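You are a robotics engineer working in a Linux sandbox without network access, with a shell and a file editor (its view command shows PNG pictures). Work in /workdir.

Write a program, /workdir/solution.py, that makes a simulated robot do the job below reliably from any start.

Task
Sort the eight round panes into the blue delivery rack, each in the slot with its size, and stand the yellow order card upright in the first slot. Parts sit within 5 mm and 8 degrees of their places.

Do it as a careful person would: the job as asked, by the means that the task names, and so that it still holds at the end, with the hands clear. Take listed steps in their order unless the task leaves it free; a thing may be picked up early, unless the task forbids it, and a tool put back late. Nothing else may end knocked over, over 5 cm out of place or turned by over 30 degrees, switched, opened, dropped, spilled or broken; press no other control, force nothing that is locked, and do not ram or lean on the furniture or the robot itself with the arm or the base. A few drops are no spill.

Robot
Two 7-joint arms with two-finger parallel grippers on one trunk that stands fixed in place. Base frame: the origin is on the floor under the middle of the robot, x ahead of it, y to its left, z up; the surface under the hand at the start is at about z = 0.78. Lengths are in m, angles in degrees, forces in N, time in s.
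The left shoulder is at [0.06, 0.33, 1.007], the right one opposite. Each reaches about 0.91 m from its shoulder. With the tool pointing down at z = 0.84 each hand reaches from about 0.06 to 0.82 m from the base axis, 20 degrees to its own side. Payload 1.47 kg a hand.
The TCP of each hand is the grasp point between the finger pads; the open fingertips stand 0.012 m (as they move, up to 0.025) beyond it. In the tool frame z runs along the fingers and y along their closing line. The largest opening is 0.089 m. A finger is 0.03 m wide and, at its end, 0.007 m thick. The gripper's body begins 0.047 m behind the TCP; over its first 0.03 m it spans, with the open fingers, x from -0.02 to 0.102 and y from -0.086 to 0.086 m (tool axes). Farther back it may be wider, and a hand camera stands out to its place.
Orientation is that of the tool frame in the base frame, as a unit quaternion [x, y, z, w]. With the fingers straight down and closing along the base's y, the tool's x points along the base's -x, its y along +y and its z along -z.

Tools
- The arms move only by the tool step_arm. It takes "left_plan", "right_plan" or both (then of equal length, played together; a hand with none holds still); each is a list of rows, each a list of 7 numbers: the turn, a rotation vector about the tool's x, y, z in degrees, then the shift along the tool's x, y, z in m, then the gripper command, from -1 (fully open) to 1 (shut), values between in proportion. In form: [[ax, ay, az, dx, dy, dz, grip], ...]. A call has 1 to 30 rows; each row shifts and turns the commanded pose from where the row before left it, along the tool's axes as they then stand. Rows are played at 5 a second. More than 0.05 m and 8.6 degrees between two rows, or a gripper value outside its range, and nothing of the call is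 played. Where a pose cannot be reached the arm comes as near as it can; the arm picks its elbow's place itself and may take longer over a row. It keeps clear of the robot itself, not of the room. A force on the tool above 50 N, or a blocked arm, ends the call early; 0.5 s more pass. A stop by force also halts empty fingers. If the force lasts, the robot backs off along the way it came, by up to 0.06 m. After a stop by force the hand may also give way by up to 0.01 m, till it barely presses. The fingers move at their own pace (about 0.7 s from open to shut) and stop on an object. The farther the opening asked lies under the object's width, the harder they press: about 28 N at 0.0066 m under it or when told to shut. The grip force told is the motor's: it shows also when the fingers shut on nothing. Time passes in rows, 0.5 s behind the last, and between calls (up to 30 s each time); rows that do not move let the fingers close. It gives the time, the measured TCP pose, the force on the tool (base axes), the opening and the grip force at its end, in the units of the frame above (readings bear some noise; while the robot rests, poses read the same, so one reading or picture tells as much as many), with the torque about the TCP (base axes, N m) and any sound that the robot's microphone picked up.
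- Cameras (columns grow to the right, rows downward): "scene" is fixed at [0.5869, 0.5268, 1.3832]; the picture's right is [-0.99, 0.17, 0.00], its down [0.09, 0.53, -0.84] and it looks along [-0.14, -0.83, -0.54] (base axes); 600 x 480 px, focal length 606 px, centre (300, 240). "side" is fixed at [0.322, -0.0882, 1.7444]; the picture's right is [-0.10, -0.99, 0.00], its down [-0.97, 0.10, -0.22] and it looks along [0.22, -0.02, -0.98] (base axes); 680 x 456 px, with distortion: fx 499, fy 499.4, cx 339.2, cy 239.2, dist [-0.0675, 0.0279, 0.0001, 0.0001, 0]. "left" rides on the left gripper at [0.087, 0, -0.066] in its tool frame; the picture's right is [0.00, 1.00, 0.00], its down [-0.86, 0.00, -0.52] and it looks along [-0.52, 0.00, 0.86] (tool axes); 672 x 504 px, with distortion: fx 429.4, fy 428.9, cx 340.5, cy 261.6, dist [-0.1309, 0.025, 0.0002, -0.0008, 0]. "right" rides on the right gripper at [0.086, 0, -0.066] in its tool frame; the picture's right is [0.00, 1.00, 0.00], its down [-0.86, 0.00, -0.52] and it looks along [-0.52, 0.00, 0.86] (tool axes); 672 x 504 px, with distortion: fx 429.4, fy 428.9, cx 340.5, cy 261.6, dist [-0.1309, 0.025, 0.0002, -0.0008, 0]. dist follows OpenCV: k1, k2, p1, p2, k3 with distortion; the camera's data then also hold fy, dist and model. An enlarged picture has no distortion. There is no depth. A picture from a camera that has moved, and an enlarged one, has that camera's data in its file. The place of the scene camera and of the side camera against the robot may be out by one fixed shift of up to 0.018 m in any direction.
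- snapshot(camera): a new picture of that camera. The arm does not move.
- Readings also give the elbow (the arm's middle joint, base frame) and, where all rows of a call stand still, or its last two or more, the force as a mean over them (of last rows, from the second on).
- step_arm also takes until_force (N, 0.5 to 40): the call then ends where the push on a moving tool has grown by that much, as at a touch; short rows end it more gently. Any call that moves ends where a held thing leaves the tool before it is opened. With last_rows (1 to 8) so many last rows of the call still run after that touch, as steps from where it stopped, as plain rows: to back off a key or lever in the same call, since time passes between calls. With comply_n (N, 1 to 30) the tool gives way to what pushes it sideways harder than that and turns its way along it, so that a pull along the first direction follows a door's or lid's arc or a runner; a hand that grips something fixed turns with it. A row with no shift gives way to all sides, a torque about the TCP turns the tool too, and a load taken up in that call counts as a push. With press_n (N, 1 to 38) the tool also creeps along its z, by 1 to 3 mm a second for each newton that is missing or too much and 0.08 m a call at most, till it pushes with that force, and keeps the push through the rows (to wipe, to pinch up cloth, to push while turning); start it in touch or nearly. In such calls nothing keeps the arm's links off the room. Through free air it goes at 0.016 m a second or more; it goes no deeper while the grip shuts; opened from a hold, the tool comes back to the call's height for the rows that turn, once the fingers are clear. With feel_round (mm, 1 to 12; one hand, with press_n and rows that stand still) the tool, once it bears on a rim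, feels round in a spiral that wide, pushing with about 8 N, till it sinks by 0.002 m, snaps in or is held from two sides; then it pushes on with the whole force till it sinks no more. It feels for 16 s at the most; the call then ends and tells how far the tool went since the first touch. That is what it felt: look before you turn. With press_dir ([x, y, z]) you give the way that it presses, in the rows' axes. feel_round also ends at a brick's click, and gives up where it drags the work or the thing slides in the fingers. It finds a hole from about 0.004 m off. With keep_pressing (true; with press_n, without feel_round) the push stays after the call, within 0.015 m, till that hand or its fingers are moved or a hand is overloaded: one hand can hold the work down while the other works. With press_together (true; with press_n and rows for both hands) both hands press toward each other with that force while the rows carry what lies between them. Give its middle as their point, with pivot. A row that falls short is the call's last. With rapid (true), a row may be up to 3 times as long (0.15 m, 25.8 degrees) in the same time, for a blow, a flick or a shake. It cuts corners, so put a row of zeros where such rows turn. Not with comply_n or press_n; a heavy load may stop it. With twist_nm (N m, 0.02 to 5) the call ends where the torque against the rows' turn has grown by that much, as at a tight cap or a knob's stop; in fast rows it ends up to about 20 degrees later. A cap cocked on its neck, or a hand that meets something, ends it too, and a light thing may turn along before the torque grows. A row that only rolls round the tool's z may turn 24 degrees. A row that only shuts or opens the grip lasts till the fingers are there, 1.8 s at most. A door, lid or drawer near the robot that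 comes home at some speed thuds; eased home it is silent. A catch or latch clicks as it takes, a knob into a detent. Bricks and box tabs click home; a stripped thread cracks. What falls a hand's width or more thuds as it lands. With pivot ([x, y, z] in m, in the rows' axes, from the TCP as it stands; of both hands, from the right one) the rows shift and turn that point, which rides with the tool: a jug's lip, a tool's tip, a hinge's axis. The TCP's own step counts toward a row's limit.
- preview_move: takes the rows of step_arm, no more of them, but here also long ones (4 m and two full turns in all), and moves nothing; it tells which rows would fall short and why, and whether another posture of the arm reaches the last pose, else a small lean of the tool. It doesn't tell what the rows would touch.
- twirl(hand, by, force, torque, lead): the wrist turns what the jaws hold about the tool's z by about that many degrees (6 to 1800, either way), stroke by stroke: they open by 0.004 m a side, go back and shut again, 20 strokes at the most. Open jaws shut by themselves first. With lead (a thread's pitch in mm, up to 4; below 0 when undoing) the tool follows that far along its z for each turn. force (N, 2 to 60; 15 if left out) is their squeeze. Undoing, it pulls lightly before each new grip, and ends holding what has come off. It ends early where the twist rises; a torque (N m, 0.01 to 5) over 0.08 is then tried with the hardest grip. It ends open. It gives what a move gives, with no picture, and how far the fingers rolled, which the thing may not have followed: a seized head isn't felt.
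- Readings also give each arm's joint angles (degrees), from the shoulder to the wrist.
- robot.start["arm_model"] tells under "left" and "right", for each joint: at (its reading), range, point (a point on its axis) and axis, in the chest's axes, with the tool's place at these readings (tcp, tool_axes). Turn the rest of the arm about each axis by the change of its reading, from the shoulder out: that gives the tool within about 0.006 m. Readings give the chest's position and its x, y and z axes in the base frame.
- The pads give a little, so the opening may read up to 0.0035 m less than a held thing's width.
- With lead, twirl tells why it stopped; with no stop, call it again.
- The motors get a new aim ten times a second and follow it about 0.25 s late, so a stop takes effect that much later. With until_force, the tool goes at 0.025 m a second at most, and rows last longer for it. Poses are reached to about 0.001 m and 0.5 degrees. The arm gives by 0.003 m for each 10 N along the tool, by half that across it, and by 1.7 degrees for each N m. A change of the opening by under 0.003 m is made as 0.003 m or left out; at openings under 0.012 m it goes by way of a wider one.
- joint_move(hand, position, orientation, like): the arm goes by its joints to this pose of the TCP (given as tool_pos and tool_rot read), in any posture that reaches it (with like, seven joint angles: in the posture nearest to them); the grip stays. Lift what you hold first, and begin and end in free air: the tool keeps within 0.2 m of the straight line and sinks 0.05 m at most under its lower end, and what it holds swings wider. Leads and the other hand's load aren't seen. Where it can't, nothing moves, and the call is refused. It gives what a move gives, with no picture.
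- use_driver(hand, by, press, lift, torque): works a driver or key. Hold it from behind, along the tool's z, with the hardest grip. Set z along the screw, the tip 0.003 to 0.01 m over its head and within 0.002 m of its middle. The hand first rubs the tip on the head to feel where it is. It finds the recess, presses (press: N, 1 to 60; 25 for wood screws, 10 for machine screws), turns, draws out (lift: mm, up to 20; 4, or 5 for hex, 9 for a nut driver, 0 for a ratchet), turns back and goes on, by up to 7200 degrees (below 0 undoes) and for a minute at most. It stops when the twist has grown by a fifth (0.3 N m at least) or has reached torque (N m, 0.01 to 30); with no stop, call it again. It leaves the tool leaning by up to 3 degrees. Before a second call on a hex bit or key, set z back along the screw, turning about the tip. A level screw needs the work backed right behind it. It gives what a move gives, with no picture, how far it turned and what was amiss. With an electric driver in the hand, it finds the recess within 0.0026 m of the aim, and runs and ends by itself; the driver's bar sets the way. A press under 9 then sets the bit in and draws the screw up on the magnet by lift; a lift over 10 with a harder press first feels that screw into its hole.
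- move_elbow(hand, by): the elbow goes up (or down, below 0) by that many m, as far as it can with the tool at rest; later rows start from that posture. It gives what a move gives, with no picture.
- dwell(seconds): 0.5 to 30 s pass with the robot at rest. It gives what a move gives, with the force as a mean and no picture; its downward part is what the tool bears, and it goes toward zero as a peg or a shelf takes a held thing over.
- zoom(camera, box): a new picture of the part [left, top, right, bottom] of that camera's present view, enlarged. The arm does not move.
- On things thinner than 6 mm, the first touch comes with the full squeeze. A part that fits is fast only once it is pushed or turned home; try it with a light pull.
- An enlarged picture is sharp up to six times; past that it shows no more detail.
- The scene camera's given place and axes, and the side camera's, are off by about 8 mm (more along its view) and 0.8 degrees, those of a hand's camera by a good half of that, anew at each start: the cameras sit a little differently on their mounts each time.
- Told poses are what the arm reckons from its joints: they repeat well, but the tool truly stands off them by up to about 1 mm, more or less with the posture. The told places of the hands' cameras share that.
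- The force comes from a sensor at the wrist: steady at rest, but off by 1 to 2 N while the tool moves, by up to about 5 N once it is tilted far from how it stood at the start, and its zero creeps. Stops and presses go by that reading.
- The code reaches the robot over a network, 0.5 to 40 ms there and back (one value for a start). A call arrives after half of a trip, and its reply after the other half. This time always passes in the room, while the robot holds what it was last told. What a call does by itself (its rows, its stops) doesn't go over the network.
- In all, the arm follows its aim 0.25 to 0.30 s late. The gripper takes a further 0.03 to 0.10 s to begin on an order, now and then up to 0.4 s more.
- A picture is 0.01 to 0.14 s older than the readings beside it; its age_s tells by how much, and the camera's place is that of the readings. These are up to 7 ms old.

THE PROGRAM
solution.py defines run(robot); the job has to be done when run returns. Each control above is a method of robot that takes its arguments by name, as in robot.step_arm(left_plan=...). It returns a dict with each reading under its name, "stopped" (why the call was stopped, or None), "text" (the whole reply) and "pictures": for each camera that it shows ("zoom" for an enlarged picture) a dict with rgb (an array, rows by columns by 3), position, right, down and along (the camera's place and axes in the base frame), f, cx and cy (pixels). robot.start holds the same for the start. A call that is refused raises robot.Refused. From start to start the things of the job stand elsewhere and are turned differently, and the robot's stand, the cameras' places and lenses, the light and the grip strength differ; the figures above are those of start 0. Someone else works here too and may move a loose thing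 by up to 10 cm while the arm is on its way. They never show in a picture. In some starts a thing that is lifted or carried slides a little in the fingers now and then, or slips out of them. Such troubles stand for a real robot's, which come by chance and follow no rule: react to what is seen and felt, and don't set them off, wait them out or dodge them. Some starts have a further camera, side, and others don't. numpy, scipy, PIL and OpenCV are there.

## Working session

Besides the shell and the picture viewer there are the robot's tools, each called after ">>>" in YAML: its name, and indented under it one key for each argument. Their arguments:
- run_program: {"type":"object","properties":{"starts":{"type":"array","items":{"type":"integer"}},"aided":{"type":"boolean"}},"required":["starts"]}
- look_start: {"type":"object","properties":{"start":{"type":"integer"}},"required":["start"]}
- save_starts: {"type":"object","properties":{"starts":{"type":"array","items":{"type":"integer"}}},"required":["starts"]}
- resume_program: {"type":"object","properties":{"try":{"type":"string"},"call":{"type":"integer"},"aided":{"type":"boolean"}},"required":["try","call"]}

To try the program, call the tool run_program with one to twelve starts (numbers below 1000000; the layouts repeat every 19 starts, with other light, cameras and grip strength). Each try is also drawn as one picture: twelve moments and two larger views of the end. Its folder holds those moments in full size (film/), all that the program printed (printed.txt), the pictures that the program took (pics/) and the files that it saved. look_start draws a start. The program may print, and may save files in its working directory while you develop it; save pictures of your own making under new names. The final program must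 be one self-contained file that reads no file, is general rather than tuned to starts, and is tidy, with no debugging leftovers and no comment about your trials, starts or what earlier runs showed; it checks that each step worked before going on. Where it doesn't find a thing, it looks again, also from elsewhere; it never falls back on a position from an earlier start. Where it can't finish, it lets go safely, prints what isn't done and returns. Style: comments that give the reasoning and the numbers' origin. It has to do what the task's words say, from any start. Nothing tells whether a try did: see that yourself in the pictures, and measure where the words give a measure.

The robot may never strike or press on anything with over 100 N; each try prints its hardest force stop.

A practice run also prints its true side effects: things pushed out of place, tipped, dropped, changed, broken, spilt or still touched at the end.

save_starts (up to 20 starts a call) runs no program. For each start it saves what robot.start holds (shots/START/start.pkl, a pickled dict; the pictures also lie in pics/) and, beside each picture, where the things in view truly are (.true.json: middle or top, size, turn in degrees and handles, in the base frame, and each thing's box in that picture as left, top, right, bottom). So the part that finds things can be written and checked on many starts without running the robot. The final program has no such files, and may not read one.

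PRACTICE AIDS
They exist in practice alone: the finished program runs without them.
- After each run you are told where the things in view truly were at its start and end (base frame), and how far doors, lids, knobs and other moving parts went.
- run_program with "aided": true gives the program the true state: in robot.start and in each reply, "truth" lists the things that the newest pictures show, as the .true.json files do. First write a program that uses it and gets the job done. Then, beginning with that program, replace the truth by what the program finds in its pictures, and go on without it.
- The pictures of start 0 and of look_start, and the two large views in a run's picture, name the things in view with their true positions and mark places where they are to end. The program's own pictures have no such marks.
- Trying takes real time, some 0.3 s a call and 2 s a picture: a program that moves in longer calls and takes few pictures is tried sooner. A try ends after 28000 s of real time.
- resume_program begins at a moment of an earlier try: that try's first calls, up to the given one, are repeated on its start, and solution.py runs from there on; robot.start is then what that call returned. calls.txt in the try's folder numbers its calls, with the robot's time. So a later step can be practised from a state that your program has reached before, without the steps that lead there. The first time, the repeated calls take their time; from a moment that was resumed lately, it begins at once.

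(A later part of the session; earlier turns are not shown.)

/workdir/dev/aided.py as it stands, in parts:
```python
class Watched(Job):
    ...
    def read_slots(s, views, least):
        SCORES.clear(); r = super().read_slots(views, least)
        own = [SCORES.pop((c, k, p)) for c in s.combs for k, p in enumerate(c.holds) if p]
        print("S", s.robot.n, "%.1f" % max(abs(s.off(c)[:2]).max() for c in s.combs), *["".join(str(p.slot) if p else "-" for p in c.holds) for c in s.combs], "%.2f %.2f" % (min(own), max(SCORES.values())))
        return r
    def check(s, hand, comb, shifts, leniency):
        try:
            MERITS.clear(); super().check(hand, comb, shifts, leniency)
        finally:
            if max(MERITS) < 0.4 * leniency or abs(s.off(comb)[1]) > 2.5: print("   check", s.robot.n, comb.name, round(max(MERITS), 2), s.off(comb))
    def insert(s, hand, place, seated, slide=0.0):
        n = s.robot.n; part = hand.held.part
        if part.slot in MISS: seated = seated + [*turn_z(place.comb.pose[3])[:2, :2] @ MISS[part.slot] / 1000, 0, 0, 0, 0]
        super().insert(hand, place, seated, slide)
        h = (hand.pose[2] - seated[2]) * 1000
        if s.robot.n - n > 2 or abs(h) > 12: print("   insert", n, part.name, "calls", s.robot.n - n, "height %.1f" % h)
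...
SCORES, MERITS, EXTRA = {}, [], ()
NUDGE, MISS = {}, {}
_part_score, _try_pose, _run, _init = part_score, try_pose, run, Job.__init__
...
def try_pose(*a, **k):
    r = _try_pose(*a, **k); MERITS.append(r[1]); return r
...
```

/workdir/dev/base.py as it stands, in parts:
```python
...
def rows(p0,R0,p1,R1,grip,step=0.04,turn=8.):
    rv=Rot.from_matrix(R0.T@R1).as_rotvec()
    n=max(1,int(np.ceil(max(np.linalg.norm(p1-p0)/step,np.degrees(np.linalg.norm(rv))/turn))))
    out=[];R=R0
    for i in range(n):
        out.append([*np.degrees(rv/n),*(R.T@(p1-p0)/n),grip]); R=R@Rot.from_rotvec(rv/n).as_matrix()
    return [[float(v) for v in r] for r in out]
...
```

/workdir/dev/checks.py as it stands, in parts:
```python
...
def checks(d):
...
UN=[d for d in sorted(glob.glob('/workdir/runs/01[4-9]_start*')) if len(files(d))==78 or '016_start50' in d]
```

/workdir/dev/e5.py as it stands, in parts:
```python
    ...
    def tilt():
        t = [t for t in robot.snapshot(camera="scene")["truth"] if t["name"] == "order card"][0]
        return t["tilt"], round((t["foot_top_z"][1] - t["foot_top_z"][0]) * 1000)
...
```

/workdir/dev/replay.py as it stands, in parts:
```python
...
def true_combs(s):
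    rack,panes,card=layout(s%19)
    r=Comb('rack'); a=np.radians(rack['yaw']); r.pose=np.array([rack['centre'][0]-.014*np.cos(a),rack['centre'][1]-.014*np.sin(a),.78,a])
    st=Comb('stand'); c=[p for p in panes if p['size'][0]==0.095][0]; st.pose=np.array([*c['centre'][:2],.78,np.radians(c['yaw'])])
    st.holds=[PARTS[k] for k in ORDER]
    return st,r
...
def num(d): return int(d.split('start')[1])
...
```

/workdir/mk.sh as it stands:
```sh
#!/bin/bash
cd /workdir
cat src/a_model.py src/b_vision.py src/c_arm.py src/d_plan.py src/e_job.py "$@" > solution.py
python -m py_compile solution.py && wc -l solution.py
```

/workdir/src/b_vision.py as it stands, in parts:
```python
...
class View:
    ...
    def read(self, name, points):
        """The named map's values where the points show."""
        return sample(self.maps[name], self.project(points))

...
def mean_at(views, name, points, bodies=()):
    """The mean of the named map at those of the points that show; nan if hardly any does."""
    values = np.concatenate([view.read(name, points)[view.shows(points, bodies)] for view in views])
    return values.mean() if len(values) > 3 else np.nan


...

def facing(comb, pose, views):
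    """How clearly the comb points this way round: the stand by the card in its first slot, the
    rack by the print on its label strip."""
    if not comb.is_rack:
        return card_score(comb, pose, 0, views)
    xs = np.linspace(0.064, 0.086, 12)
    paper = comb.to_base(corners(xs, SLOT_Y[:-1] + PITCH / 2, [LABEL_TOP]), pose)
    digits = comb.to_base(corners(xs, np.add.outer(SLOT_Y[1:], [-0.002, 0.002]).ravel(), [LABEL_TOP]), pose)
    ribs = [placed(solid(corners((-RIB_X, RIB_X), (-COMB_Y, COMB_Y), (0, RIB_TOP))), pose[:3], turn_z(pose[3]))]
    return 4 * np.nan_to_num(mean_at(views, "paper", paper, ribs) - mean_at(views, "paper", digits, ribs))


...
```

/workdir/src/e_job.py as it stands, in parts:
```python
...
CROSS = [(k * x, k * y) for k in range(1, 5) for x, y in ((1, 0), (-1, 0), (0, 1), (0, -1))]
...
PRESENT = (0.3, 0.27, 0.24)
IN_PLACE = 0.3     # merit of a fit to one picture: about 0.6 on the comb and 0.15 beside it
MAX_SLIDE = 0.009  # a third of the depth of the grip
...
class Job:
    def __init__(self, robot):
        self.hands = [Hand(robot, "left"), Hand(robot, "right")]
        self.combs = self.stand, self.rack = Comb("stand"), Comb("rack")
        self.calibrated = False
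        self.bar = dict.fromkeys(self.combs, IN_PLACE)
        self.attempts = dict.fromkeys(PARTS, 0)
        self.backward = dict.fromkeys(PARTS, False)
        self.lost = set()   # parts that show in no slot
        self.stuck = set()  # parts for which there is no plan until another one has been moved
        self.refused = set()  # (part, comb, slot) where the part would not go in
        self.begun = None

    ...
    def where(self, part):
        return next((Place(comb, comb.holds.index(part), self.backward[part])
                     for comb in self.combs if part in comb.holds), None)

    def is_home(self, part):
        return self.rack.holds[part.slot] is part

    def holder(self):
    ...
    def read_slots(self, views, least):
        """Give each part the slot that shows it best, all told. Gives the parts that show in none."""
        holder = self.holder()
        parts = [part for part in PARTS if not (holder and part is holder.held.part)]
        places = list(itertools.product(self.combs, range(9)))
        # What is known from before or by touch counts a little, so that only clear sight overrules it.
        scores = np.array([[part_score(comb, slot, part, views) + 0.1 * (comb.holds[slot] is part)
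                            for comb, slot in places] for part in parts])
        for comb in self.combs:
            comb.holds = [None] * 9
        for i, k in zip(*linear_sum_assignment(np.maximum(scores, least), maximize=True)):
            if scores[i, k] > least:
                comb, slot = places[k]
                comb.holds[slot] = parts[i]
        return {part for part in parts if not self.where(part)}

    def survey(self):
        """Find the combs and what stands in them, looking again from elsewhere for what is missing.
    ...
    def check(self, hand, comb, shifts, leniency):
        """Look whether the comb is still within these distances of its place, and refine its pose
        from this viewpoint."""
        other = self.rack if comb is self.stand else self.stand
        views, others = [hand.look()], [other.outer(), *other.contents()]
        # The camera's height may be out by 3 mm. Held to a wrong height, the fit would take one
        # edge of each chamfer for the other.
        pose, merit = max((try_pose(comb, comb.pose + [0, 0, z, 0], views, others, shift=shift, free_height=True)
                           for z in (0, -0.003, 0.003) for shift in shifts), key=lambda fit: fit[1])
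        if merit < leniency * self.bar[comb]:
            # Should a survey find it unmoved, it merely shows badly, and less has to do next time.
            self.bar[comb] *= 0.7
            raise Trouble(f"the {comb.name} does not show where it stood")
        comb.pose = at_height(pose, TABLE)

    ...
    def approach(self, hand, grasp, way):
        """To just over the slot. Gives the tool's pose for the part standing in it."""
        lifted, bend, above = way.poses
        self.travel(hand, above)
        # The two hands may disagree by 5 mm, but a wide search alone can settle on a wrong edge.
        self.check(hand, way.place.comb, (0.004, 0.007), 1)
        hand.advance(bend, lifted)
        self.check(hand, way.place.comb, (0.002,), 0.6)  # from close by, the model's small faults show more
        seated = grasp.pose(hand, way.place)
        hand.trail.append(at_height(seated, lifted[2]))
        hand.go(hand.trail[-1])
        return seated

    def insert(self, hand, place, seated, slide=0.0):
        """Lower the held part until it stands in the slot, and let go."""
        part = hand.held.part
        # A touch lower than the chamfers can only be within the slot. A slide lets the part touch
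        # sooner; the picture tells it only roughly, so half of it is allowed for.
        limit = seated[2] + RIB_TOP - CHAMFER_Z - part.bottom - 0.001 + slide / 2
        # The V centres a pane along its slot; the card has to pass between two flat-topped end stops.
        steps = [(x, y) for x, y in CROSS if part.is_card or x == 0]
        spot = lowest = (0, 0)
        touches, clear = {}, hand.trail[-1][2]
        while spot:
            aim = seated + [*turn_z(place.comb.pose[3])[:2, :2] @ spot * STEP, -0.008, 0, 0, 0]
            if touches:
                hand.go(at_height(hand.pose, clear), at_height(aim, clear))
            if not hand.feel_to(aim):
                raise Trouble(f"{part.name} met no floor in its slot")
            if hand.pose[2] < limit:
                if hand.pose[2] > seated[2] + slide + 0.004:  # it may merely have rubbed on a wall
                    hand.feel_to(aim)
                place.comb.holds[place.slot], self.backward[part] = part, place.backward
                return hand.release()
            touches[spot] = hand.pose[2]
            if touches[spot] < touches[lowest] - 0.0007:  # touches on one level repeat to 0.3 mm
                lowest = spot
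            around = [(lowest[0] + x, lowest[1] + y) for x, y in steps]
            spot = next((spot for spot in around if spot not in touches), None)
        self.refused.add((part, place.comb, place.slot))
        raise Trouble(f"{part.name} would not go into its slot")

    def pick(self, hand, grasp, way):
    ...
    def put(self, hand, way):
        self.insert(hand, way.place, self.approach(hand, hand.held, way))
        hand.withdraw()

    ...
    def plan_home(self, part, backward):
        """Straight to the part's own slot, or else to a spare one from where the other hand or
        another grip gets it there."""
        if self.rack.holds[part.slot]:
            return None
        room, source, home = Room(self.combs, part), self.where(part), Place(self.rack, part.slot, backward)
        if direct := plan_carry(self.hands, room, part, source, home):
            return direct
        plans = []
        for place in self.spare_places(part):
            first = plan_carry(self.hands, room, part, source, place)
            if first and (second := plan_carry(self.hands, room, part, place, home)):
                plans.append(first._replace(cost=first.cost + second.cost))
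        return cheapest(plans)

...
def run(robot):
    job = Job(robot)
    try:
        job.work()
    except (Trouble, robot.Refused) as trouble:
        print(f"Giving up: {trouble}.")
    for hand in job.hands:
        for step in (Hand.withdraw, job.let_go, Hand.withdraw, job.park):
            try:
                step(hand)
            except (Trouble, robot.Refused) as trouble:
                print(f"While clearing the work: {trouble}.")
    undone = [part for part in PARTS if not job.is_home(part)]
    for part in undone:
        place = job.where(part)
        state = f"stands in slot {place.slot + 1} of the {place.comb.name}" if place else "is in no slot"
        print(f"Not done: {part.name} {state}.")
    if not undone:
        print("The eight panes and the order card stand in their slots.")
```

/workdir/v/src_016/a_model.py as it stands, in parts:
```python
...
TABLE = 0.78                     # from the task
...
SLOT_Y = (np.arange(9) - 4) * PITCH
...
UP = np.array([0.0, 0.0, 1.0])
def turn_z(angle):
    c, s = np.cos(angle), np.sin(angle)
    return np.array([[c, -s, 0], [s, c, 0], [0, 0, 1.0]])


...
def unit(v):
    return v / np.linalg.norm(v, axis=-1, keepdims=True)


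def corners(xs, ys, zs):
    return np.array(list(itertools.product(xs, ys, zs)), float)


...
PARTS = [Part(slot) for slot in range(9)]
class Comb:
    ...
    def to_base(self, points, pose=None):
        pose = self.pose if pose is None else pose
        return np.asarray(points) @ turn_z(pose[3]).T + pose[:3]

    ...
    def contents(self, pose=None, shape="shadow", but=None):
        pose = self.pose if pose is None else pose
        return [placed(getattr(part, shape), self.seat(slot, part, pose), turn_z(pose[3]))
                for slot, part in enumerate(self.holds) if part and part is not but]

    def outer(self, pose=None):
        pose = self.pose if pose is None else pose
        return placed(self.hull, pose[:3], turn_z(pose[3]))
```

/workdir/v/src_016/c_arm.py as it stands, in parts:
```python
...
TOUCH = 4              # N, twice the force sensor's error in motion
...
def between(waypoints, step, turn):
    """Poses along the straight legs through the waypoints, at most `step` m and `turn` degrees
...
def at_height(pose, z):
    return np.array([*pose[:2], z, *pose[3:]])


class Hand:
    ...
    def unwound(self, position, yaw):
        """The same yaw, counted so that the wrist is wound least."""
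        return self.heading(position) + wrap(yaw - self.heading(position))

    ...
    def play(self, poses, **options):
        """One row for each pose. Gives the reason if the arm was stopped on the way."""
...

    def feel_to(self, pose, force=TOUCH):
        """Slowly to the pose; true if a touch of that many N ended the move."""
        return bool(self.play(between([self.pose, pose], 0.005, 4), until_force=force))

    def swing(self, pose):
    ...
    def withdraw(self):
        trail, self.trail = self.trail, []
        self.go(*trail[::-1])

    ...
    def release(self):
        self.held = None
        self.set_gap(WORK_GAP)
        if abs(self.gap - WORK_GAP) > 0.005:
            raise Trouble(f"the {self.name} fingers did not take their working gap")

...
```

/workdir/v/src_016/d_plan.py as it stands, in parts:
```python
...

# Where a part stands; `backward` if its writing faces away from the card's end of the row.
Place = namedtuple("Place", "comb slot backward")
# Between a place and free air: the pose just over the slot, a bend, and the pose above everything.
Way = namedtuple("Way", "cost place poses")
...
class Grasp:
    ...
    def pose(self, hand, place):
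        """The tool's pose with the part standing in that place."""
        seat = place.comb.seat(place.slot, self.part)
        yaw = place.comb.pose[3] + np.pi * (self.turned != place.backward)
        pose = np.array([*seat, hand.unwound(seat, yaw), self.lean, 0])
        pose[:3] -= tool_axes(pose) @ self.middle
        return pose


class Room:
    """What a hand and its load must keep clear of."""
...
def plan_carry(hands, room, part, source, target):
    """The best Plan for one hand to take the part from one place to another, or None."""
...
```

```bash
cd /workdir; python - <<'E'
def sub(f,a,b):
    s=open(f).read(); assert s.count(a)==1,(f,a,s.count(a)); open(f,'w').write(s.replace(a,b))
V='src/b_vision.py'; J='src/e_job.py'; P='src/d_plan.py'; C='src/c_arm.py'
sub(V,'''def facing(comb, pose, views):''','''def card_tilt(comb, slot, views):
    """By how much the card is tilted along its slot. It either stands level, or has one corner on
    an end stop, which tilts it by 21 degrees and lifts that side by 22 mm."""
    across, seat = turn_z(comb.pose[3])[:, 1], comb.seat(slot, PARTS[0])
    face_on = [view for view in views if abs(unit(view.eye - seat) @ across) > 0.3]
    over = corners(np.linspace(0.008, 0.02, 4), [SLOT_Y[slot]], (0.099, 0.102, 0.105))
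    for side in (1, -1):
        # Over a level card, blur and the pose's error make up to a third look yellow.
        if face_on and mean_at(face_on, "card", comb.to_base(over * [side, 1, 1])) > 0.65:
            return side * np.radians(21)
    return 0.0


def facing(comb, pose, views):''')
sub(P,'''# Where a part stands; `backward` if its writing faces away from the card's end of the row.
Place = namedtuple("Place", "comb slot backward")
''','''# Where a part stands; `backward` if its writing faces away from the card's end of the row, and
# with a `tilt` along the slot if it is the card and caught on an end stop.
Place = namedtuple("Place", "comb slot backward tilt", defaults=[0.0])
''')
sub(P,'''        seat = place.comb.seat(place.slot, self.part)
        yaw = place.comb.pose[3] + np.pi * (self.turned != place.backward)
        pose = np.array([*seat, hand.unwound(seat, yaw), self.lean, 0])
''','''        seat = place.comb.seat(place.slot, self.part) + 0.03 * abs(place.tilt) * UP  # 11 mm at 21 degrees
        flipped = self.turned != place.backward
        yaw = hand.unwound(seat, place.comb.pose[3] + np.pi * flipped)
        pose = np.array([*seat, yaw, self.lean + (-place.tilt if flipped else place.tilt), 0])
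''')
sub(C,'''    def feel_to(self, pose, force=TOUCH):
        """Slowly to the pose; true if a touch of that many N ended the move."""
        return bool(self.play(between([self.pose, pose], 0.005, 4), until_force=force))
''','''    def feel_to(self, pose, force=TOUCH, step=0.005):
        """Slowly to the pose, in rows of that length; true if a touch of that many N ended the move."""
        return bool(self.play(between([self.pose, pose], step, 4), until_force=force))
''')
sub(J,'''        self.backward = dict.fromkeys(PARTS, False)
''','''        self.backward, self.tilt = dict.fromkeys(PARTS, False), dict.fromkeys(PARTS, 0.0)
''')
sub(J,'''comb.holds.index(part), self.backward[part])''','''comb.holds.index(part), self.backward[part], self.tilt[part])''')
sub(J,'''        return self.rack.holds[part.slot] is part
''','''        return self.rack.holds[part.slot] is part and not self.tilt[part]
''')
sub(J,'''                comb.holds[slot] = parts[i]
''','''                comb.holds[slot] = parts[i]
                self.tilt[parts[i]] = card_tilt(comb, slot, views) if parts[i].is_card else 0.0
''')
sub(J,'''                place.comb.holds[place.slot], self.backward[part] = part, place.backward
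''','''                place.comb.holds[place.slot] = part
                self.backward[part], self.tilt[part] = place.backward, place.tilt
''')
sub(J,'''        steps = [(x, y) for x, y in CROSS if part.is_card or x == 0]
''','''        steps = [(x, y) for x, y in CROSS if part.is_card or x == 0]
        pace = 0.002 if part.is_card else 0.005  # a harder touch on one corner would turn it in the pads
''')
sub(J,'''            if not hand.feel_to(aim):
''','''            if not hand.feel_to(aim, step=pace):
''')
sub(J,'''                    hand.feel_to(aim)
''','''                    hand.feel_to(aim, step=pace)
''')
sub(J,'''        if self.rack.holds[part.slot]:
            return None
''','''        if self.rack.holds[part.slot] not in (None, part):
            return None
''')
sub(J,'''        place = job.where(part)
        state = f"stands in slot {place.slot + 1} of the {place.comb.name}" if place else "is in no slot"
        print(f"Not done: {part.name} {state}.")
''','''        if place := job.where(part):
            print(f"Not done: {part.name} stands {'askew ' if place.tilt else ''}"
                  f"in slot {place.slot + 1} of the {place.comb.name}.")
        else:
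            print(f"Not done: {part.name} is in no slot.")
''')
A='dev/aided.py'
sub(A,'''        if part.slot in MISS: seated = seated + [*turn_z(place.comb.pose[3])[:2, :2] @ MISS[part.slot] / 1000, 0, 0, 0, 0]
''','')
sub(A,'''            MERITS.clear(); super().check(hand, comb, shifts, leniency)
''','''            MERITS.clear(); super().check(hand, comb, shifts, leniency)
            if leniency < 1 and hand.held and MISS.get(hand.held.part.slot): comb.pose[:2] += turn_z(comb.pose[3])[:2, :2] @ MISS[hand.held.part.slot].pop(0) / 1000
''')
sub(A,'''"%.2f %.2f" % (min(own), max(SCORES.values())))''','''"%.2f %.2f" % (min(own), max(SCORES.values())), *["tilt %.2f" % t for t in s.tilt.values() if t])''')
E
cat > dev/x.py <<'E'
def init(s, robot):
    _init(s, robot); s.robot = robot
_Job = Job.__mro__[1]; _Job.__init__ = init
E
./mk.sh dev/logger.py dev/aided.py; awk 'length>120' src/*; tail -3 runs/020_start50/calls.txt; sed -n 466,474p runs/020_start50/calls.txt
```

```text
1257 solution.py
546 958.5 s joint_move
547 958.5 s snapshot
548 969.4 s joint_move
466 838.2 s step_arm
467 839.1 s step_arm
468 840.0 s step_arm
469 842.0 s step_arm
470 843.2 s step_arm
471 844.4 s joint_move
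472 845.6 s step_arm
473 845.6 s snapshot
474 851.2 s step_arm
```

```bash
cd /workdir; cat > dev/x.py <<'E'
_run2 = run
def run(robot):
    if "arm_model" not in robot.start:
        robot.start["arm_model"] = {h: {"point": [[0.06, s * 0.33, 0.0]]} for h, s in (("left", 1), ("right", -1))}
        robot.start.setdefault("chest position", [0, 0, 1.0071])
    _run2(robot)
_find = find_comb
def find_comb(comb, views):
    if comb.pose is None and not comb.is_rack: comb.pose = np.array([0.518, 0.233, TABLE, np.radians(-90)])
    return _find(comb, views)
E
./mk.sh dev/logger.py dev/aided.py dev/x.py
```

```text
1267 solution.py
```

>>> resume_program:
  try: "020_start50"
  call: 470
  aided: true

```text
start 50: the program ran to its end; ended at 964 s after 75 calls; force stops 0; side effects: none; picture: runs/022_start50/film.png
truly, at the start (base frame, m): delivery rack middle [0.571, -0.055, 0.809], turned -160.0 degrees; round pane middle [0.425, 0.234, 0.854], turned -90.0 degrees; round pane middle [0.456, 0.234, 0.837], turned -90.0 degrees; round pane middle [0.487, 0.234, 0.866], turned -90.0 degrees; round pane middle [0.518, 0.233, 0.849], turned -90.0 degrees; round pane middle [0.549, 0.233, 0.878], turned -90.0 degrees; round pane middle [0.58, 0.233, 0.843], turned -90.0 degrees; round pane middle [0.611, 0.233, 0.872], turned -90.0 degrees; round pane middle [0.642, 0.233, 0.86], turned -90.0 degrees; order card middle [0.394, 0.234, 0.842], turned -90.0 degrees; pane stand middle [0.518, 0.233, 0.809], turned -90.0 degrees
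truly, at the end (base frame, m): delivery rack middle [0.571, -0.055, 0.809], turned -160.0 degrees; round pane middle [0.584, -0.051, 0.854], turned -160.0 degrees; round pane middle [0.552, 0.037, 0.837], turned -160.0 degrees; round pane middle [0.605, -0.109, 0.866], turned -160.0 degrees; round pane middle [0.574, -0.022, 0.849], turned -160.0 degrees; round pane middle [0.626, -0.167, 0.877], turned -160.0 degrees; round pane middle [0.563, 0.008, 0.843], turned -160.0 degrees; round pane middle [0.616, -0.138, 0.872], turned -160.0 degrees; round pane middle [0.595, -0.08, 0.86], turned -160.0 degrees; order card middle [0.541, 0.066, 0.842], turned -160.0 degrees
S 27 2.9 0-------- -12345678 0.79 0.13 tilt -0.37
S 74 1.1 --------- 012345678 0.98 0.15
The eight panes and the order card stand in their slots.
```

>>> resume_program:
  try: "020_start50"
  call: 548
  aided: true

```text
start 50: the program ran to its end; ended at 1091 s after 75 calls; force stops 0; side effects: none; picture: runs/023_start50/film.png
truly, at the start (base frame, m): delivery rack middle [0.571, -0.055, 0.809], turned -160.0 degrees; round pane middle [0.425, 0.234, 0.854], turned -90.0 degrees; round pane middle [0.456, 0.234, 0.837], turned -90.0 degrees; round pane middle [0.487, 0.234, 0.866], turned -90.0 degrees; round pane middle [0.518, 0.233, 0.849], turned -90.0 degrees; round pane middle [0.549, 0.233, 0.878], turned -90.0 degrees; round pane middle [0.58, 0.233, 0.843], turned -90.0 degrees; round pane middle [0.611, 0.233, 0.872], turned -90.0 degrees; round pane middle [0.642, 0.233, 0.86], turned -90.0 degrees; order card middle [0.394, 0.234, 0.842], turned -90.0 degrees; pane stand middle [0.518, 0.233, 0.809], turned -90.0 degrees
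truly, at the end (base frame, m): delivery rack middle [0.571, -0.055, 0.809], turned -160.0 degrees; round pane middle [0.584, -0.051, 0.854], turned -160.0 degrees; round pane middle [0.552, 0.037, 0.837], turned -160.0 degrees; round pane middle [0.605, -0.109, 0.866], turned -160.0 degrees; round pane middle [0.574, -0.022, 0.849], turned -160.0 degrees; round pane middle [0.626, -0.167, 0.877], turned -160.0 degrees; round pane middle [0.563, 0.008, 0.843], turned -160.0 degrees; round pane middle [0.616, -0.138, 0.872], turned -160.0 degrees; round pane middle [0.595, -0.08, 0.86], turned -160.0 degrees; order card middle [0.542, 0.066, 0.842], turned -160.0 degrees
S 27 1.9 --------- 012345678 0.97 0.17 tilt -0.37
S 74 1.1 --------- 012345678 0.95 0.21
The eight panes and the order card stand in their slots.
```

```bash
cd /workdir; cat > dev/x.py <<'E'
class T(Job):
    def work(s):
        for hand in s.hands: hand.release()
        s.survey(); card = PARTS[0]; rng = np.random.default_rng(int(s.stand.pose[0] * 1e5))
        for k in range(8):
            err = rng.uniform(-4.5, 4.5, 2); MISS[0] = [err]
            source = s.where(card); to = s.rack if source.comb is s.stand else s.stand
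            plan = plan_carry(s.hands, Room(s.combs, card), card, source, Place(to, 0, False))
            if not plan: return print("no plan")
            s.pick(plan.hand, plan.grasp, plan.way_out); n = s.robot.n
            try: s.put(plan.hand, plan.way_in)
            except Trouble as t:
                print("TROUBLE", err, t); plan.hand.withdraw(); s.survey(); s.put(plan.hand, plan.way_in)
            t = [t for t in s.robot.snapshot(camera="scene")["truth"] + s.robot.snapshot(camera=plan.hand.name)["truth"] if t["name"] == "order card"]
            print(err, s.robot.n - n, t and (t[0]["tilt"], t[0]["foot_top_z"]))
    def insert(s, *a): return Job0.insert(s, *a)
Job0 = Job.__mro__[1]; Job = T
_print = print
def print(*a):
    if not str(a[0]).startswith(("Not done", "   check")): _print(*a)
E
./mk.sh dev/logger.py dev/aided.py dev/x.py
```

```text
1277 solution.py
```

>>> run_program:
  starts: [50,53,56]
  aided: true

```text
start 50: the program ran to its end; ended at 46 s after 31 calls; force stops 0; side effects: none; picture: runs/024_start50/film.png
truly, at the start (base frame, m): delivery rack middle [0.571, -0.055, 0.809], turned -160.0 degrees; round pane middle [0.425, 0.234, 0.854], turned -90.0 degrees; round pane middle [0.456, 0.234, 0.837], turned -90.0 degrees; round pane middle [0.487, 0.234, 0.866], turned -90.0 degrees; round pane middle [0.518, 0.233, 0.849], turned -90.0 degrees; round pane middle [0.549, 0.233, 0.878], turned -90.0 degrees; round pane middle [0.58, 0.233, 0.843], turned -90.0 degrees; round pane middle [0.611, 0.233, 0.872], turned -90.0 degrees; round pane middle [0.642, 0.233, 0.86], turned -90.0 degrees; order card middle [0.394, 0.234, 0.842], turned -90.0 degrees; pane stand middle [0.518, 0.233, 0.809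], turned -90.0 degrees
truly, at the end (base frame, m): delivery rack middle [0.571, -0.055, 0.809], turned -160.0 degrees; round pane middle [0.425, 0.234, 0.854], turned -90.0 degrees; round pane middle [0.456, 0.234, 0.837], turned -90.0 degrees; round pane middle [0.487, 0.234, 0.866], turned -90.0 degrees; round pane middle [0.518, 0.233, 0.849], turned -90.0 degrees; round pane middle [0.549, 0.233, 0.878], turned -90.0 degrees; round pane middle [0.58, 0.233, 0.843], turned -90.0 degrees; round pane middle [0.611, 0.233, 0.872], turned -90.0 degrees; round pane middle [0.642, 0.233, 0.86], turned -90.0 degrees; order card middle [0.394, 0.234, 0.842], turned -90.0 degrees
S 30 2.9 041638275 --------- 0.57 0.17
no plan

start 53: the program ran to its end; ended at 46 s after 29 calls; force stops 0; side effects: none; picture: runs/024_start53/film.png
truly, at the start (base frame, m): delivery rack middle [0.432, -0.177, 0.809], turned 33.0 degrees; round pane middle [0.344, 0.167, 0.854], turned -104.0 degrees; round pane middle [0.374, 0.159, 0.837], turned -104.0 degrees; round pane middle [0.404, 0.152, 0.866], turned -104.0 degrees; round pane middle [0.434, 0.144, 0.849], turned -104.0 degrees; round pane middle [0.464, 0.137, 0.878], turned -104.0 degrees; round pane middle [0.494, 0.129, 0.843], turned -104.0 degrees; round pane middle [0.524, 0.121, 0.872], turned -104.0 degrees; round pane middle [0.555, 0.114, 0.86], turned -104.0 degrees; order card middle [0.314, 0.175, 0.842], turned -104.0 degrees; pane stand middle [0.434, 0.144, 0.809], turned -104.0 degrees
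truly, at the end (base frame, m): delivery rack middle [0.432, -0.177, 0.809], turned 33.0 degrees; round pane middle [0.344, 0.167, 0.854], turned -104.0 degrees; round pane middle [0.374, 0.159, 0.837], turned -104.0 degrees; round pane middle [0.404, 0.152, 0.866], turned -104.0 degrees; round pane middle [0.434, 0.144, 0.849], turned -104.0 degrees; round pane middle [0.464, 0.137, 0.878], turned -104.0 degrees; round pane middle [0.494, 0.129, 0.843], turned -104.0 degrees; round pane middle [0.524, 0.121, 0.872], turned -104.0 degrees; round pane middle [0.555, 0.114, 0.86], turned -104.0 degrees; order card middle [0.314, 0.175, 0.842], turned -104.0 degrees
S 28 1.4 041638275 --------- 0.51 0.11
no plan

start 56: the program ran to its end; ended at 48 s after 30 calls; force stops 0; side effects: none; picture: runs/024_start56/film.png
truly, at the start (base frame, m): delivery rack middle [0.513, -0.245, 0.809], turned 134.0 degrees; round pane middle [0.439, 0.079, 0.854], turned -108.0 degrees; round pane middle [0.468, 0.07, 0.837], turned -108.0 degrees; round pane middle [0.498, 0.06, 0.866], turned -108.0 degrees; round pane middle [0.527, 0.051, 0.849], turned -108.0 degrees; round pane middle [0.557, 0.041, 0.878], turned -108.0 degrees; round pane middle [0.586, 0.031, 0.843], turned -108.0 degrees; round pane middle [0.615, 0.022, 0.872], turned -108.0 degrees; round pane middle [0.645, 0.012, 0.86], turned -108.0 degrees; order card middle [0.409, 0.089, 0.842], turned -108.0 degrees; pane stand middle [0.527, 0.051, 0.809], turned -108.0 degrees
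truly, at the end (base frame, m): delivery rack middle [0.513, -0.245, 0.809], turned 134.0 degrees; round pane middle [0.439, 0.079, 0.854], turned -108.0 degrees; round pane middle [0.468, 0.07, 0.837], turned -108.0 degrees; round pane middle [0.498, 0.06, 0.866], turned -108.0 degrees; round pane middle [0.527, 0.051, 0.849], turned -108.0 degrees; round pane middle [0.557, 0.041, 0.878], turned -108.0 degrees; round pane middle [0.586, 0.031, 0.843], turned -108.0 degrees; round pane middle [0.615, 0.022, 0.872], turned -108.0 degrees; round pane middle [0.645, 0.012, 0.86], turned -108.0 degrees; order card middle [0.409, 0.089, 0.842], turned -108.0 degrees
S 29 0.9 041638275 --------- 0.60 0.15
no plan
```

```bash
cd /workdir; cat >> dev/x.py <<'E'
_run2 = run
def run(robot):
    if "arm_model" not in robot.start:
        robot.start["arm_model"] = {h: {"point": [[0.06, s * 0.33, 0.0]]} for h, s in (("left", 1), ("right", -1))}
        robot.start.setdefault("chest position", [0, 0, 1.0071])
    _run2(robot)
E
./mk.sh dev/logger.py dev/aided.py dev/x.py; sed -n 196,206p runs/020_start51/calls.txt
```

```text
1283 solution.py
196 362.8 s step_arm
197 362.9 s snapshot
198 363.9 s step_arm
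199 367.0 s step_arm
200 368.3 s step_arm
201 369.2 s step_arm
202 371.6 s step_arm
203 372.9 s step_arm
204 376.5 s joint_move
205 377.6 s step_arm
206 377.7 s snapshot
```

>>> resume_program:
  try: "020_start50"
  call: 470
  aided: true

```text
start 50: the program ran to its end; ended at 1522 s after 348 calls; force stops 0; side effects: none; picture: runs/025_start50/film.png
truly, at the start (base frame, m): delivery rack middle [0.571, -0.055, 0.809], turned -160.0 degrees; round pane middle [0.425, 0.234, 0.854], turned -90.0 degrees; round pane middle [0.456, 0.234, 0.837], turned -90.0 degrees; round pane middle [0.487, 0.234, 0.866], turned -90.0 degrees; round pane middle [0.518, 0.233, 0.849], turned -90.0 degrees; round pane middle [0.549, 0.233, 0.878], turned -90.0 degrees; round pane middle [0.58, 0.233, 0.843], turned -90.0 degrees; round pane middle [0.611, 0.233, 0.872], turned -90.0 degrees; round pane middle [0.642, 0.233, 0.86], turned -90.0 degrees; order card middle [0.394, 0.234, 0.842], turned -90.0 degrees; pane stand middle [0.518, 0.233, 0.809], turned -90.0 degrees
truly, at the end (base frame, m): delivery rack middle [0.571, -0.055, 0.809], turned -160.0 degrees; round pane middle [0.584, -0.051, 0.854], turned -160.0 degrees; round pane middle [0.552, 0.037, 0.837], turned -160.0 degrees; round pane middle [0.605, -0.109, 0.866], turned -160.0 degrees; round pane middle [0.574, -0.022, 0.849], turned -160.0 degrees; round pane middle [0.626, -0.167, 0.877], turned -160.0 degrees; round pane middle [0.563, 0.008, 0.843], turned -160.0 degrees; round pane middle [0.616, -0.138, 0.872], turned -160.0 degrees; round pane middle [0.595, -0.08, 0.86], turned -160.0 degrees; order card middle [0.393, 0.235, 0.842], turned -90.0 degrees
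S 27 2.1 0-------- -12345678 0.90 0.16 tilt -0.37
[-0.2  -0.74] 10 (0, [0.814, 0.87])
[ 2.18 -1.68] 10 (0, [0.814, 0.87])
[2.36 0.78] 22 (0, [0.814, 0.87])
[-4.2   3.97] 40 (0, [0.814, 0.87])
TROUBLE [-3.11  3.24] the order card would not go into its slot
S 239 1.8 --------- -12345678 0.85 0.14
[-3.11  3.24] 77 (0, [0.814, 0.87])
[ 2.82 -2.21] 10 (0, [0.814, 0.87])
[ 2.81 -0.9 ] 22 (0, [0.814, 0.87])
[-3.61 -3.59] 24 (0, [0.814, 0.87])
```

>>> resume_program:
  try: "020_start51"
  call: 202
  aided: true

```text
start 51: the program ran to its end; ended at 1129 s after 373 calls; force stops 0; side effects: none; picture: runs/026_start51/film.png
truly, at the start (base frame, m): delivery rack middle [0.571, -0.038, 0.809], turned -2.0 degrees; round pane middle [0.516, 0.256, 0.854], turned -102.0 degrees; round pane middle [0.546, 0.25, 0.837], turned -102.0 degrees; round pane middle [0.577, 0.244, 0.866], turned -102.0 degrees; round pane middle [0.607, 0.237, 0.849], turned -102.0 degrees; round pane middle [0.637, 0.231, 0.878], turned -102.0 degrees; round pane middle [0.668, 0.225, 0.843], turned -102.0 degrees; round pane middle [0.698, 0.219, 0.872], turned -102.0 degrees; round pane middle [0.728, 0.213, 0.86], turned -102.0 degrees; order card middle [0.485, 0.262, 0.842], turned -102.0 degrees; pane stand middle [0.607, 0.237, 0.809], turned -102.0 degrees
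truly, at the end (base frame, m): delivery rack middle [0.571, -0.039, 0.809], turned -2.0 degrees; round pane middle [0.557, -0.038, 0.854], turned -2.0 degrees; round pane middle [0.554, -0.13, 0.837], turned -2.0 degrees; round pane middle [0.56, 0.024, 0.866], turned -2.0 degrees; round pane middle [0.556, -0.069, 0.849], turned -2.0 degrees; round pane middle [0.563, 0.086, 0.878], turned -2.0 degrees; round pane middle [0.555, -0.1, 0.843], turned -2.0 degrees; round pane middle [0.561, 0.055, 0.872], turned -2.0 degrees; round pane middle [0.559, -0.007, 0.86], turned -2.0 degrees; order card middle [0.486, 0.262, 0.842], turned -102.0 degrees
S 28 1.1 0-------- -12345678 0.54 0.11
[-2.06 -0.49] 20 (0, [0.814, 0.87])
[ 3.43 -2.7 ] 15 (0, [0.814, 0.87])
[2.61 2.33] 30 (0, [0.814, 0.87])
[3.17 1.54] 28 (0, [0.814, 0.87])
TROUBLE [ 2.86 -3.75] the order card would not go into its slot
S 251 0.7 --------- -12345678 0.54 0.14
[ 2.86 -3.75] 77 (0, [0.814, 0.87])
[2.49 3.49] 40 (0, [0.814, 0.87])
[-3.64  4.11] 19 (1, [0.814, 0.87])
[ 2.01 -0.43] 10 (0, [0.814, 0.87])
```

```bash
cd /workdir; cat > dev/t62.py <<'E'
from checks import *
rng=np.random.default_rng(int(sys.argv[1])); rows=[]; t0=time.process_time()
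for d in UN[int(sys.argv[1])::2]:
    for part,k,comb,other,v in checks(d):
        if k or rng.random()>0.45: continue
        O=[other.outer(),*other.contents()]; mid=[0,SLOT_Y[comb.holds.index(part) if part in comb.holds else part.slot],0]
        a=rng.uniform(0,6.3); r=rng.uniform(.008,.1) if rng.random()<.6 else rng.uniform(.008,.035)
        p=comb.pose+[r*np.cos(a),r*np.sin(a),0,np.radians(rng.uniform(-8,8))*(rng.random()<.4)]
        new=max((try_pose(comb,p+[0,0,z,0],[v],O,shift=s,free_height=True) for z in (0,-.003,.003) for s in (.004,.007)),key=lambda f:f[1])
        old=max((try_pose(comb,p,[v],O,shift=s) for s in (.003,.005,.007)),key=lambda f:f[1])
        e=lambda q:turn_z(q[3]).T@(comb.to_base(mid,q)-comb.to_base(mid))*1000
        rows.append((*e(p)[:2],new[1],*e(new[0]),old[1],*e(old[0])[:2]))
pickle.dump(rows,open(f'/workdir/v/t62_{sys.argv[1]}.pkl','wb')); print((time.process_time()-t0)/len(rows))
E
cd dev; export OMP_NUM_THREADS=1; python t62.py 0 & python t62.py 1; wait; python - <<'E'
import pickle,numpy as np
np.set_printoptions(precision=2,suppress=True,linewidth=200)
R=np.array(sum((pickle.load(open(f'/workdir/v/t62_{k}.pkl','rb')) for k in (0,1)),[]))
wn=np.hypot(R[:,3],R[:,4])>4; wo=np.hypot(R[:,7],R[:,8])>4
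print(len(R),'wrong new',wn.sum(),np.percentile(R[wn,2],[50,90,97,100]),(R[wn,2]>.3).sum(),'old',wo.sum(),np.percentile(R[wo,6],[50,90,97,100]),(R[wo,6]>.3).sum())
print(R[wn&(R[:,2]>.27)])
E
```

```text
0.5966676370454547
0.5608755569397591
149 wrong new 139 [0.18 0.33 0.36 0.58] 19 old 145 [0.18 0.3  0.35 0.59] 16
[[ -0.1   26.51   0.36   0.33  31.46  -1.16   0.42   0.5   31.58]
 [-19.35 -10.84   0.27 -21.38  -5.83  -1.52   0.26 -19.8   -5.38]
 [ -8.86  15.21   0.36  -1.55   5.62  -2.21   0.18  -1.67  12.67]
 [-20.32 -26.21   0.27 -14.56 -30.96   0.8    0.25 -14.56 -31.07]
 [ 13.27   7.38   0.27   6.91  -0.18  -0.45   0.24   7.08  -0.14]
 [  3.23 -15.86   0.27   1.88 -23.33  -3.19   0.24   0.89 -18.32]
 [-28.95  -7.68   0.28 -16.47   0.44  -1.09   0.23 -16.52   0.31]
 [ 20.89  -2.06   0.32  17.58   0.2    0.31   0.37  23.72   0.15]
 [ -0.22  21.6    0.43  -0.83  30.64  -0.81   0.26  -1.07  25.  ]
 [ -6.62 -18.11   0.35  -2.4  -22.37   0.16   0.34  -0.51 -22.36]
 [-24.07   3.95   0.29 -16.34   0.09   0.82   0.31 -16.38   0.09]
 [-11.56  -2.06   0.3  -13.72  -0.21   1.57   0.32 -10.37  -0.83]
 [ 12.13  14.06   0.29  15.42  17.33  -2.94   0.31  13.05  17.37]
 [ 18.76 -19.9    0.28  15.63 -21.68  -3.46   0.19  15.51 -25.45]
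 [ -5.69  24.15   0.32  -0.57  20.91  -2.33   0.21  -0.02  25.47]
 [  5.21 -12.71   0.32   0.06  -5.73   0.35   0.27   0.08 -17.45]
 [ 15.49  -0.65   0.33  11.81  -1.51   2.27   0.32  11.75  -0.47]
 [-14.05   2.82   0.33 -15.64  -0.17  -0.9    0.31 -12.55  -0.19]
 [ 18.29  23.62   0.28  16.26  21.95   0.24   0.24  17.2   31.41]
 [  1.93 -20.12   0.3    2.   -25.73   2.7    0.27   1.64 -25.05]
 [  6.49  11.76   0.33  -1.39   3.93  -4.44   0.33   0.74   6.21]
 [ 43.66  -1.03   0.58  37.5    0.41   0.38   0.59  37.5    0.34]
 [-13.94  -5.32   0.35 -16.13  -0.12   0.21   0.31 -12.27  -0.17]
 [ 22.69  -5.76   0.34  23.31   0.33   0.39   0.34  23.36   0.36]
 [ -2.56 -57.34   0.37   0.39 -59.96   2.28   0.38   0.41 -60.92]
 [-13.15  10.06   0.35 -12.4    1.72   1.36   0.3  -15.25   1.53]
 [-11.15   0.22   0.33  -9.47   1.61   1.5    0.31  -9.53   1.58]
 [-22.07  -7.44   0.27 -19.51  -0.69   1.6    0.26 -20.33  -7.05]
 [ -9.15  11.57   0.29  -0.19   6.01  -0.16   0.3   -0.17   6.06]
 [  5.52 -14.18   0.29   1.73 -10.58  -4.16   0.29   0.15  -6.92]
 [ 11.43 -12.91   0.29   2.04 -19.18   1.25   0.27   4.99 -18.37]
 [ 15.33   5.92   0.38  10.39   1.73   2.51   0.36  10.22   1.26]
 [-19.67 -10.97   0.28 -13.82  -9.96  -5.03   0.28 -12.68 -10.74]
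 [ -5.49  19.88   0.27   0.36  24.85   2.63   0.2    0.41  23.21]
 [ -6.83 -17.04   0.32   1.48 -21.21  -3.39   0.22   1.43 -21.18]]
```

```bash
cd /workdir; cat > dev/t63.py <<'E'
from checks import *
rng=np.random.default_rng(int(sys.argv[1])); rows=[]
for d in UN[int(sys.argv[1])::2]:
    T=dict(zip(('stand','rack'),true_combs(num(d))))
    for part,k,comb,other,v in checks(d):
        O=[other.outer(),*other.contents()]; mid=[0,SLOT_Y[comb.holds.index(part) if part in comb.holds else part.slot],0]
        if k==0: p=np.append(comb.to_base([*rng.uniform(-.003,.003,2),0]),comb.pose[3]+np.radians(rng.uniform(-.3,.3)))
        q,m=max((try_pose(comb,p+[0,0,z,0],[v],O,shift=s,free_height=True) for z in (0,-.003,.003) for s in ((.002,) if k else (.004,.007))),key=lambda f:f[1])
        p=at_height(q,TABLE)
        rows.append((num(d),k,comb.is_rack,part.slot,m,*(turn_z(q[3]).T@(comb.to_base(mid,q)-T[comb.name].to_base(mid))*1000)))
pickle.dump(rows,open(f'/workdir/v/t63_{sys.argv[1]}.pkl','wb'))
E
cd dev; export OMP_NUM_THREADS=1; python t63.py 0 & python t63.py 1; wait; python - <<'E'
import pickle,numpy as np
np.set_printoptions(precision=2,suppress=True,linewidth=200)
R=np.array(sum((pickle.load(open(f'/workdir/v/t63_{k}.pkl','rb')) for k in (0,1)),[]))
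for k in (0,1):
  for r in (0,1):
    S=R[(R[:,1]==k)&(R[:,2]==r)]; print(k,r,len(S),np.percentile(S[:,4],[0,1,5,25,50]),'x',np.percentile(abs(S[:,5]),[50,90,100]),'y',np.percentile(abs(S[:,6]),[50,90,100]),'z',np.percentile(S[:,7],[0,50,100]))
print(R[(R[:,1]==1)&(R[:,2]==1)&(R[:,3]==0)][:,[0,4,5,6,7]].T)
E
```

```text
0 0 180 [0.41 0.44 0.51 0.61 0.67] x [0.68 1.74 3.3 ] y [0.37 1.05 2.85] z [-3.96  0.24  4.15]
0 1 180 [0.47 0.49 0.53 0.62 0.66] x [0.63 1.62 2.69] y [0.42 0.88 2.67] z [-1.04  0.75  3.34]
1 0 180 [0.34 0.38 0.46 0.52 0.57] x [0.62 1.58 2.39] y [0.38 0.96 1.52] z [-2.4   0.41  3.07]
1 1 180 [0.42 0.49 0.52 0.6  0.65] x [0.59 1.38 3.03] y [0.37 0.77 2.33] z [-1.14  0.87  3.09]
[[31.   34.   38.   40.   43.   47.   49.   51.   56.   58.   32.   36.   39.   42.   46.   48.   50.   55.   57.   59.  ]
 [ 0.68  0.59  0.62  0.69  0.66  0.61  0.61  0.56  0.58  0.76  0.57  0.59  0.75  0.65  0.67  0.65  0.71  0.69  0.57  0.72]
 [ 0.    0.45  0.83  1.37  0.44 -0.16  0.78  1.12 -0.36  0.59  0.48  1.02  0.88 -0.79 -2.08  0.03  0.06  1.24 -0.33  0.24]
 [ 0.11 -0.45 -0.1   0.37  0.32 -0.67  0.5  -0.41 -0.39 -0.01 -0.66  0.38  0.52  0.16 -0.08  0.16  1.98  0.03 -0.39  0.42]
 [ 0.25  1.24  0.94  0.07  0.13 -0.41  0.63  1.05  0.84  0.87  0.48  1.83  1.32  0.28  2.14  0.05  2.95  0.86  0.22  1.41]]
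```

```bash
cd /workdir; python - <<'E'
def sub(f,a,b):
    s=open(f).read(); assert s.count(a)==1,(f,a,s.count(a)); open(f,'w').write(s.replace(a,b))
J='src/e_job.py'
sub(J,'''IN_PLACE = 0.3     # merit of a fit to one picture: about 0.6 on the comb and 0.15 beside it''','''IN_PLACE = 0.38    # merit of a fit to one picture: 0.45 to 0.75 on the comb, 0.1 to 0.35 beside it''')
sub(J,'self.bar[comb] *= 0.7','self.bar[comb] *= 0.8')
sub(J,'(0.002,), 0.6)','(0.002,), 0.7)')
E
./mk.sh; awk 'length>120' solution.py; python -m pyflakes solution.py 2>&1 | head; cp solution.py v/solution_027.py
```

```text
1177 solution.py
python3.13: No module named pyflakes
```

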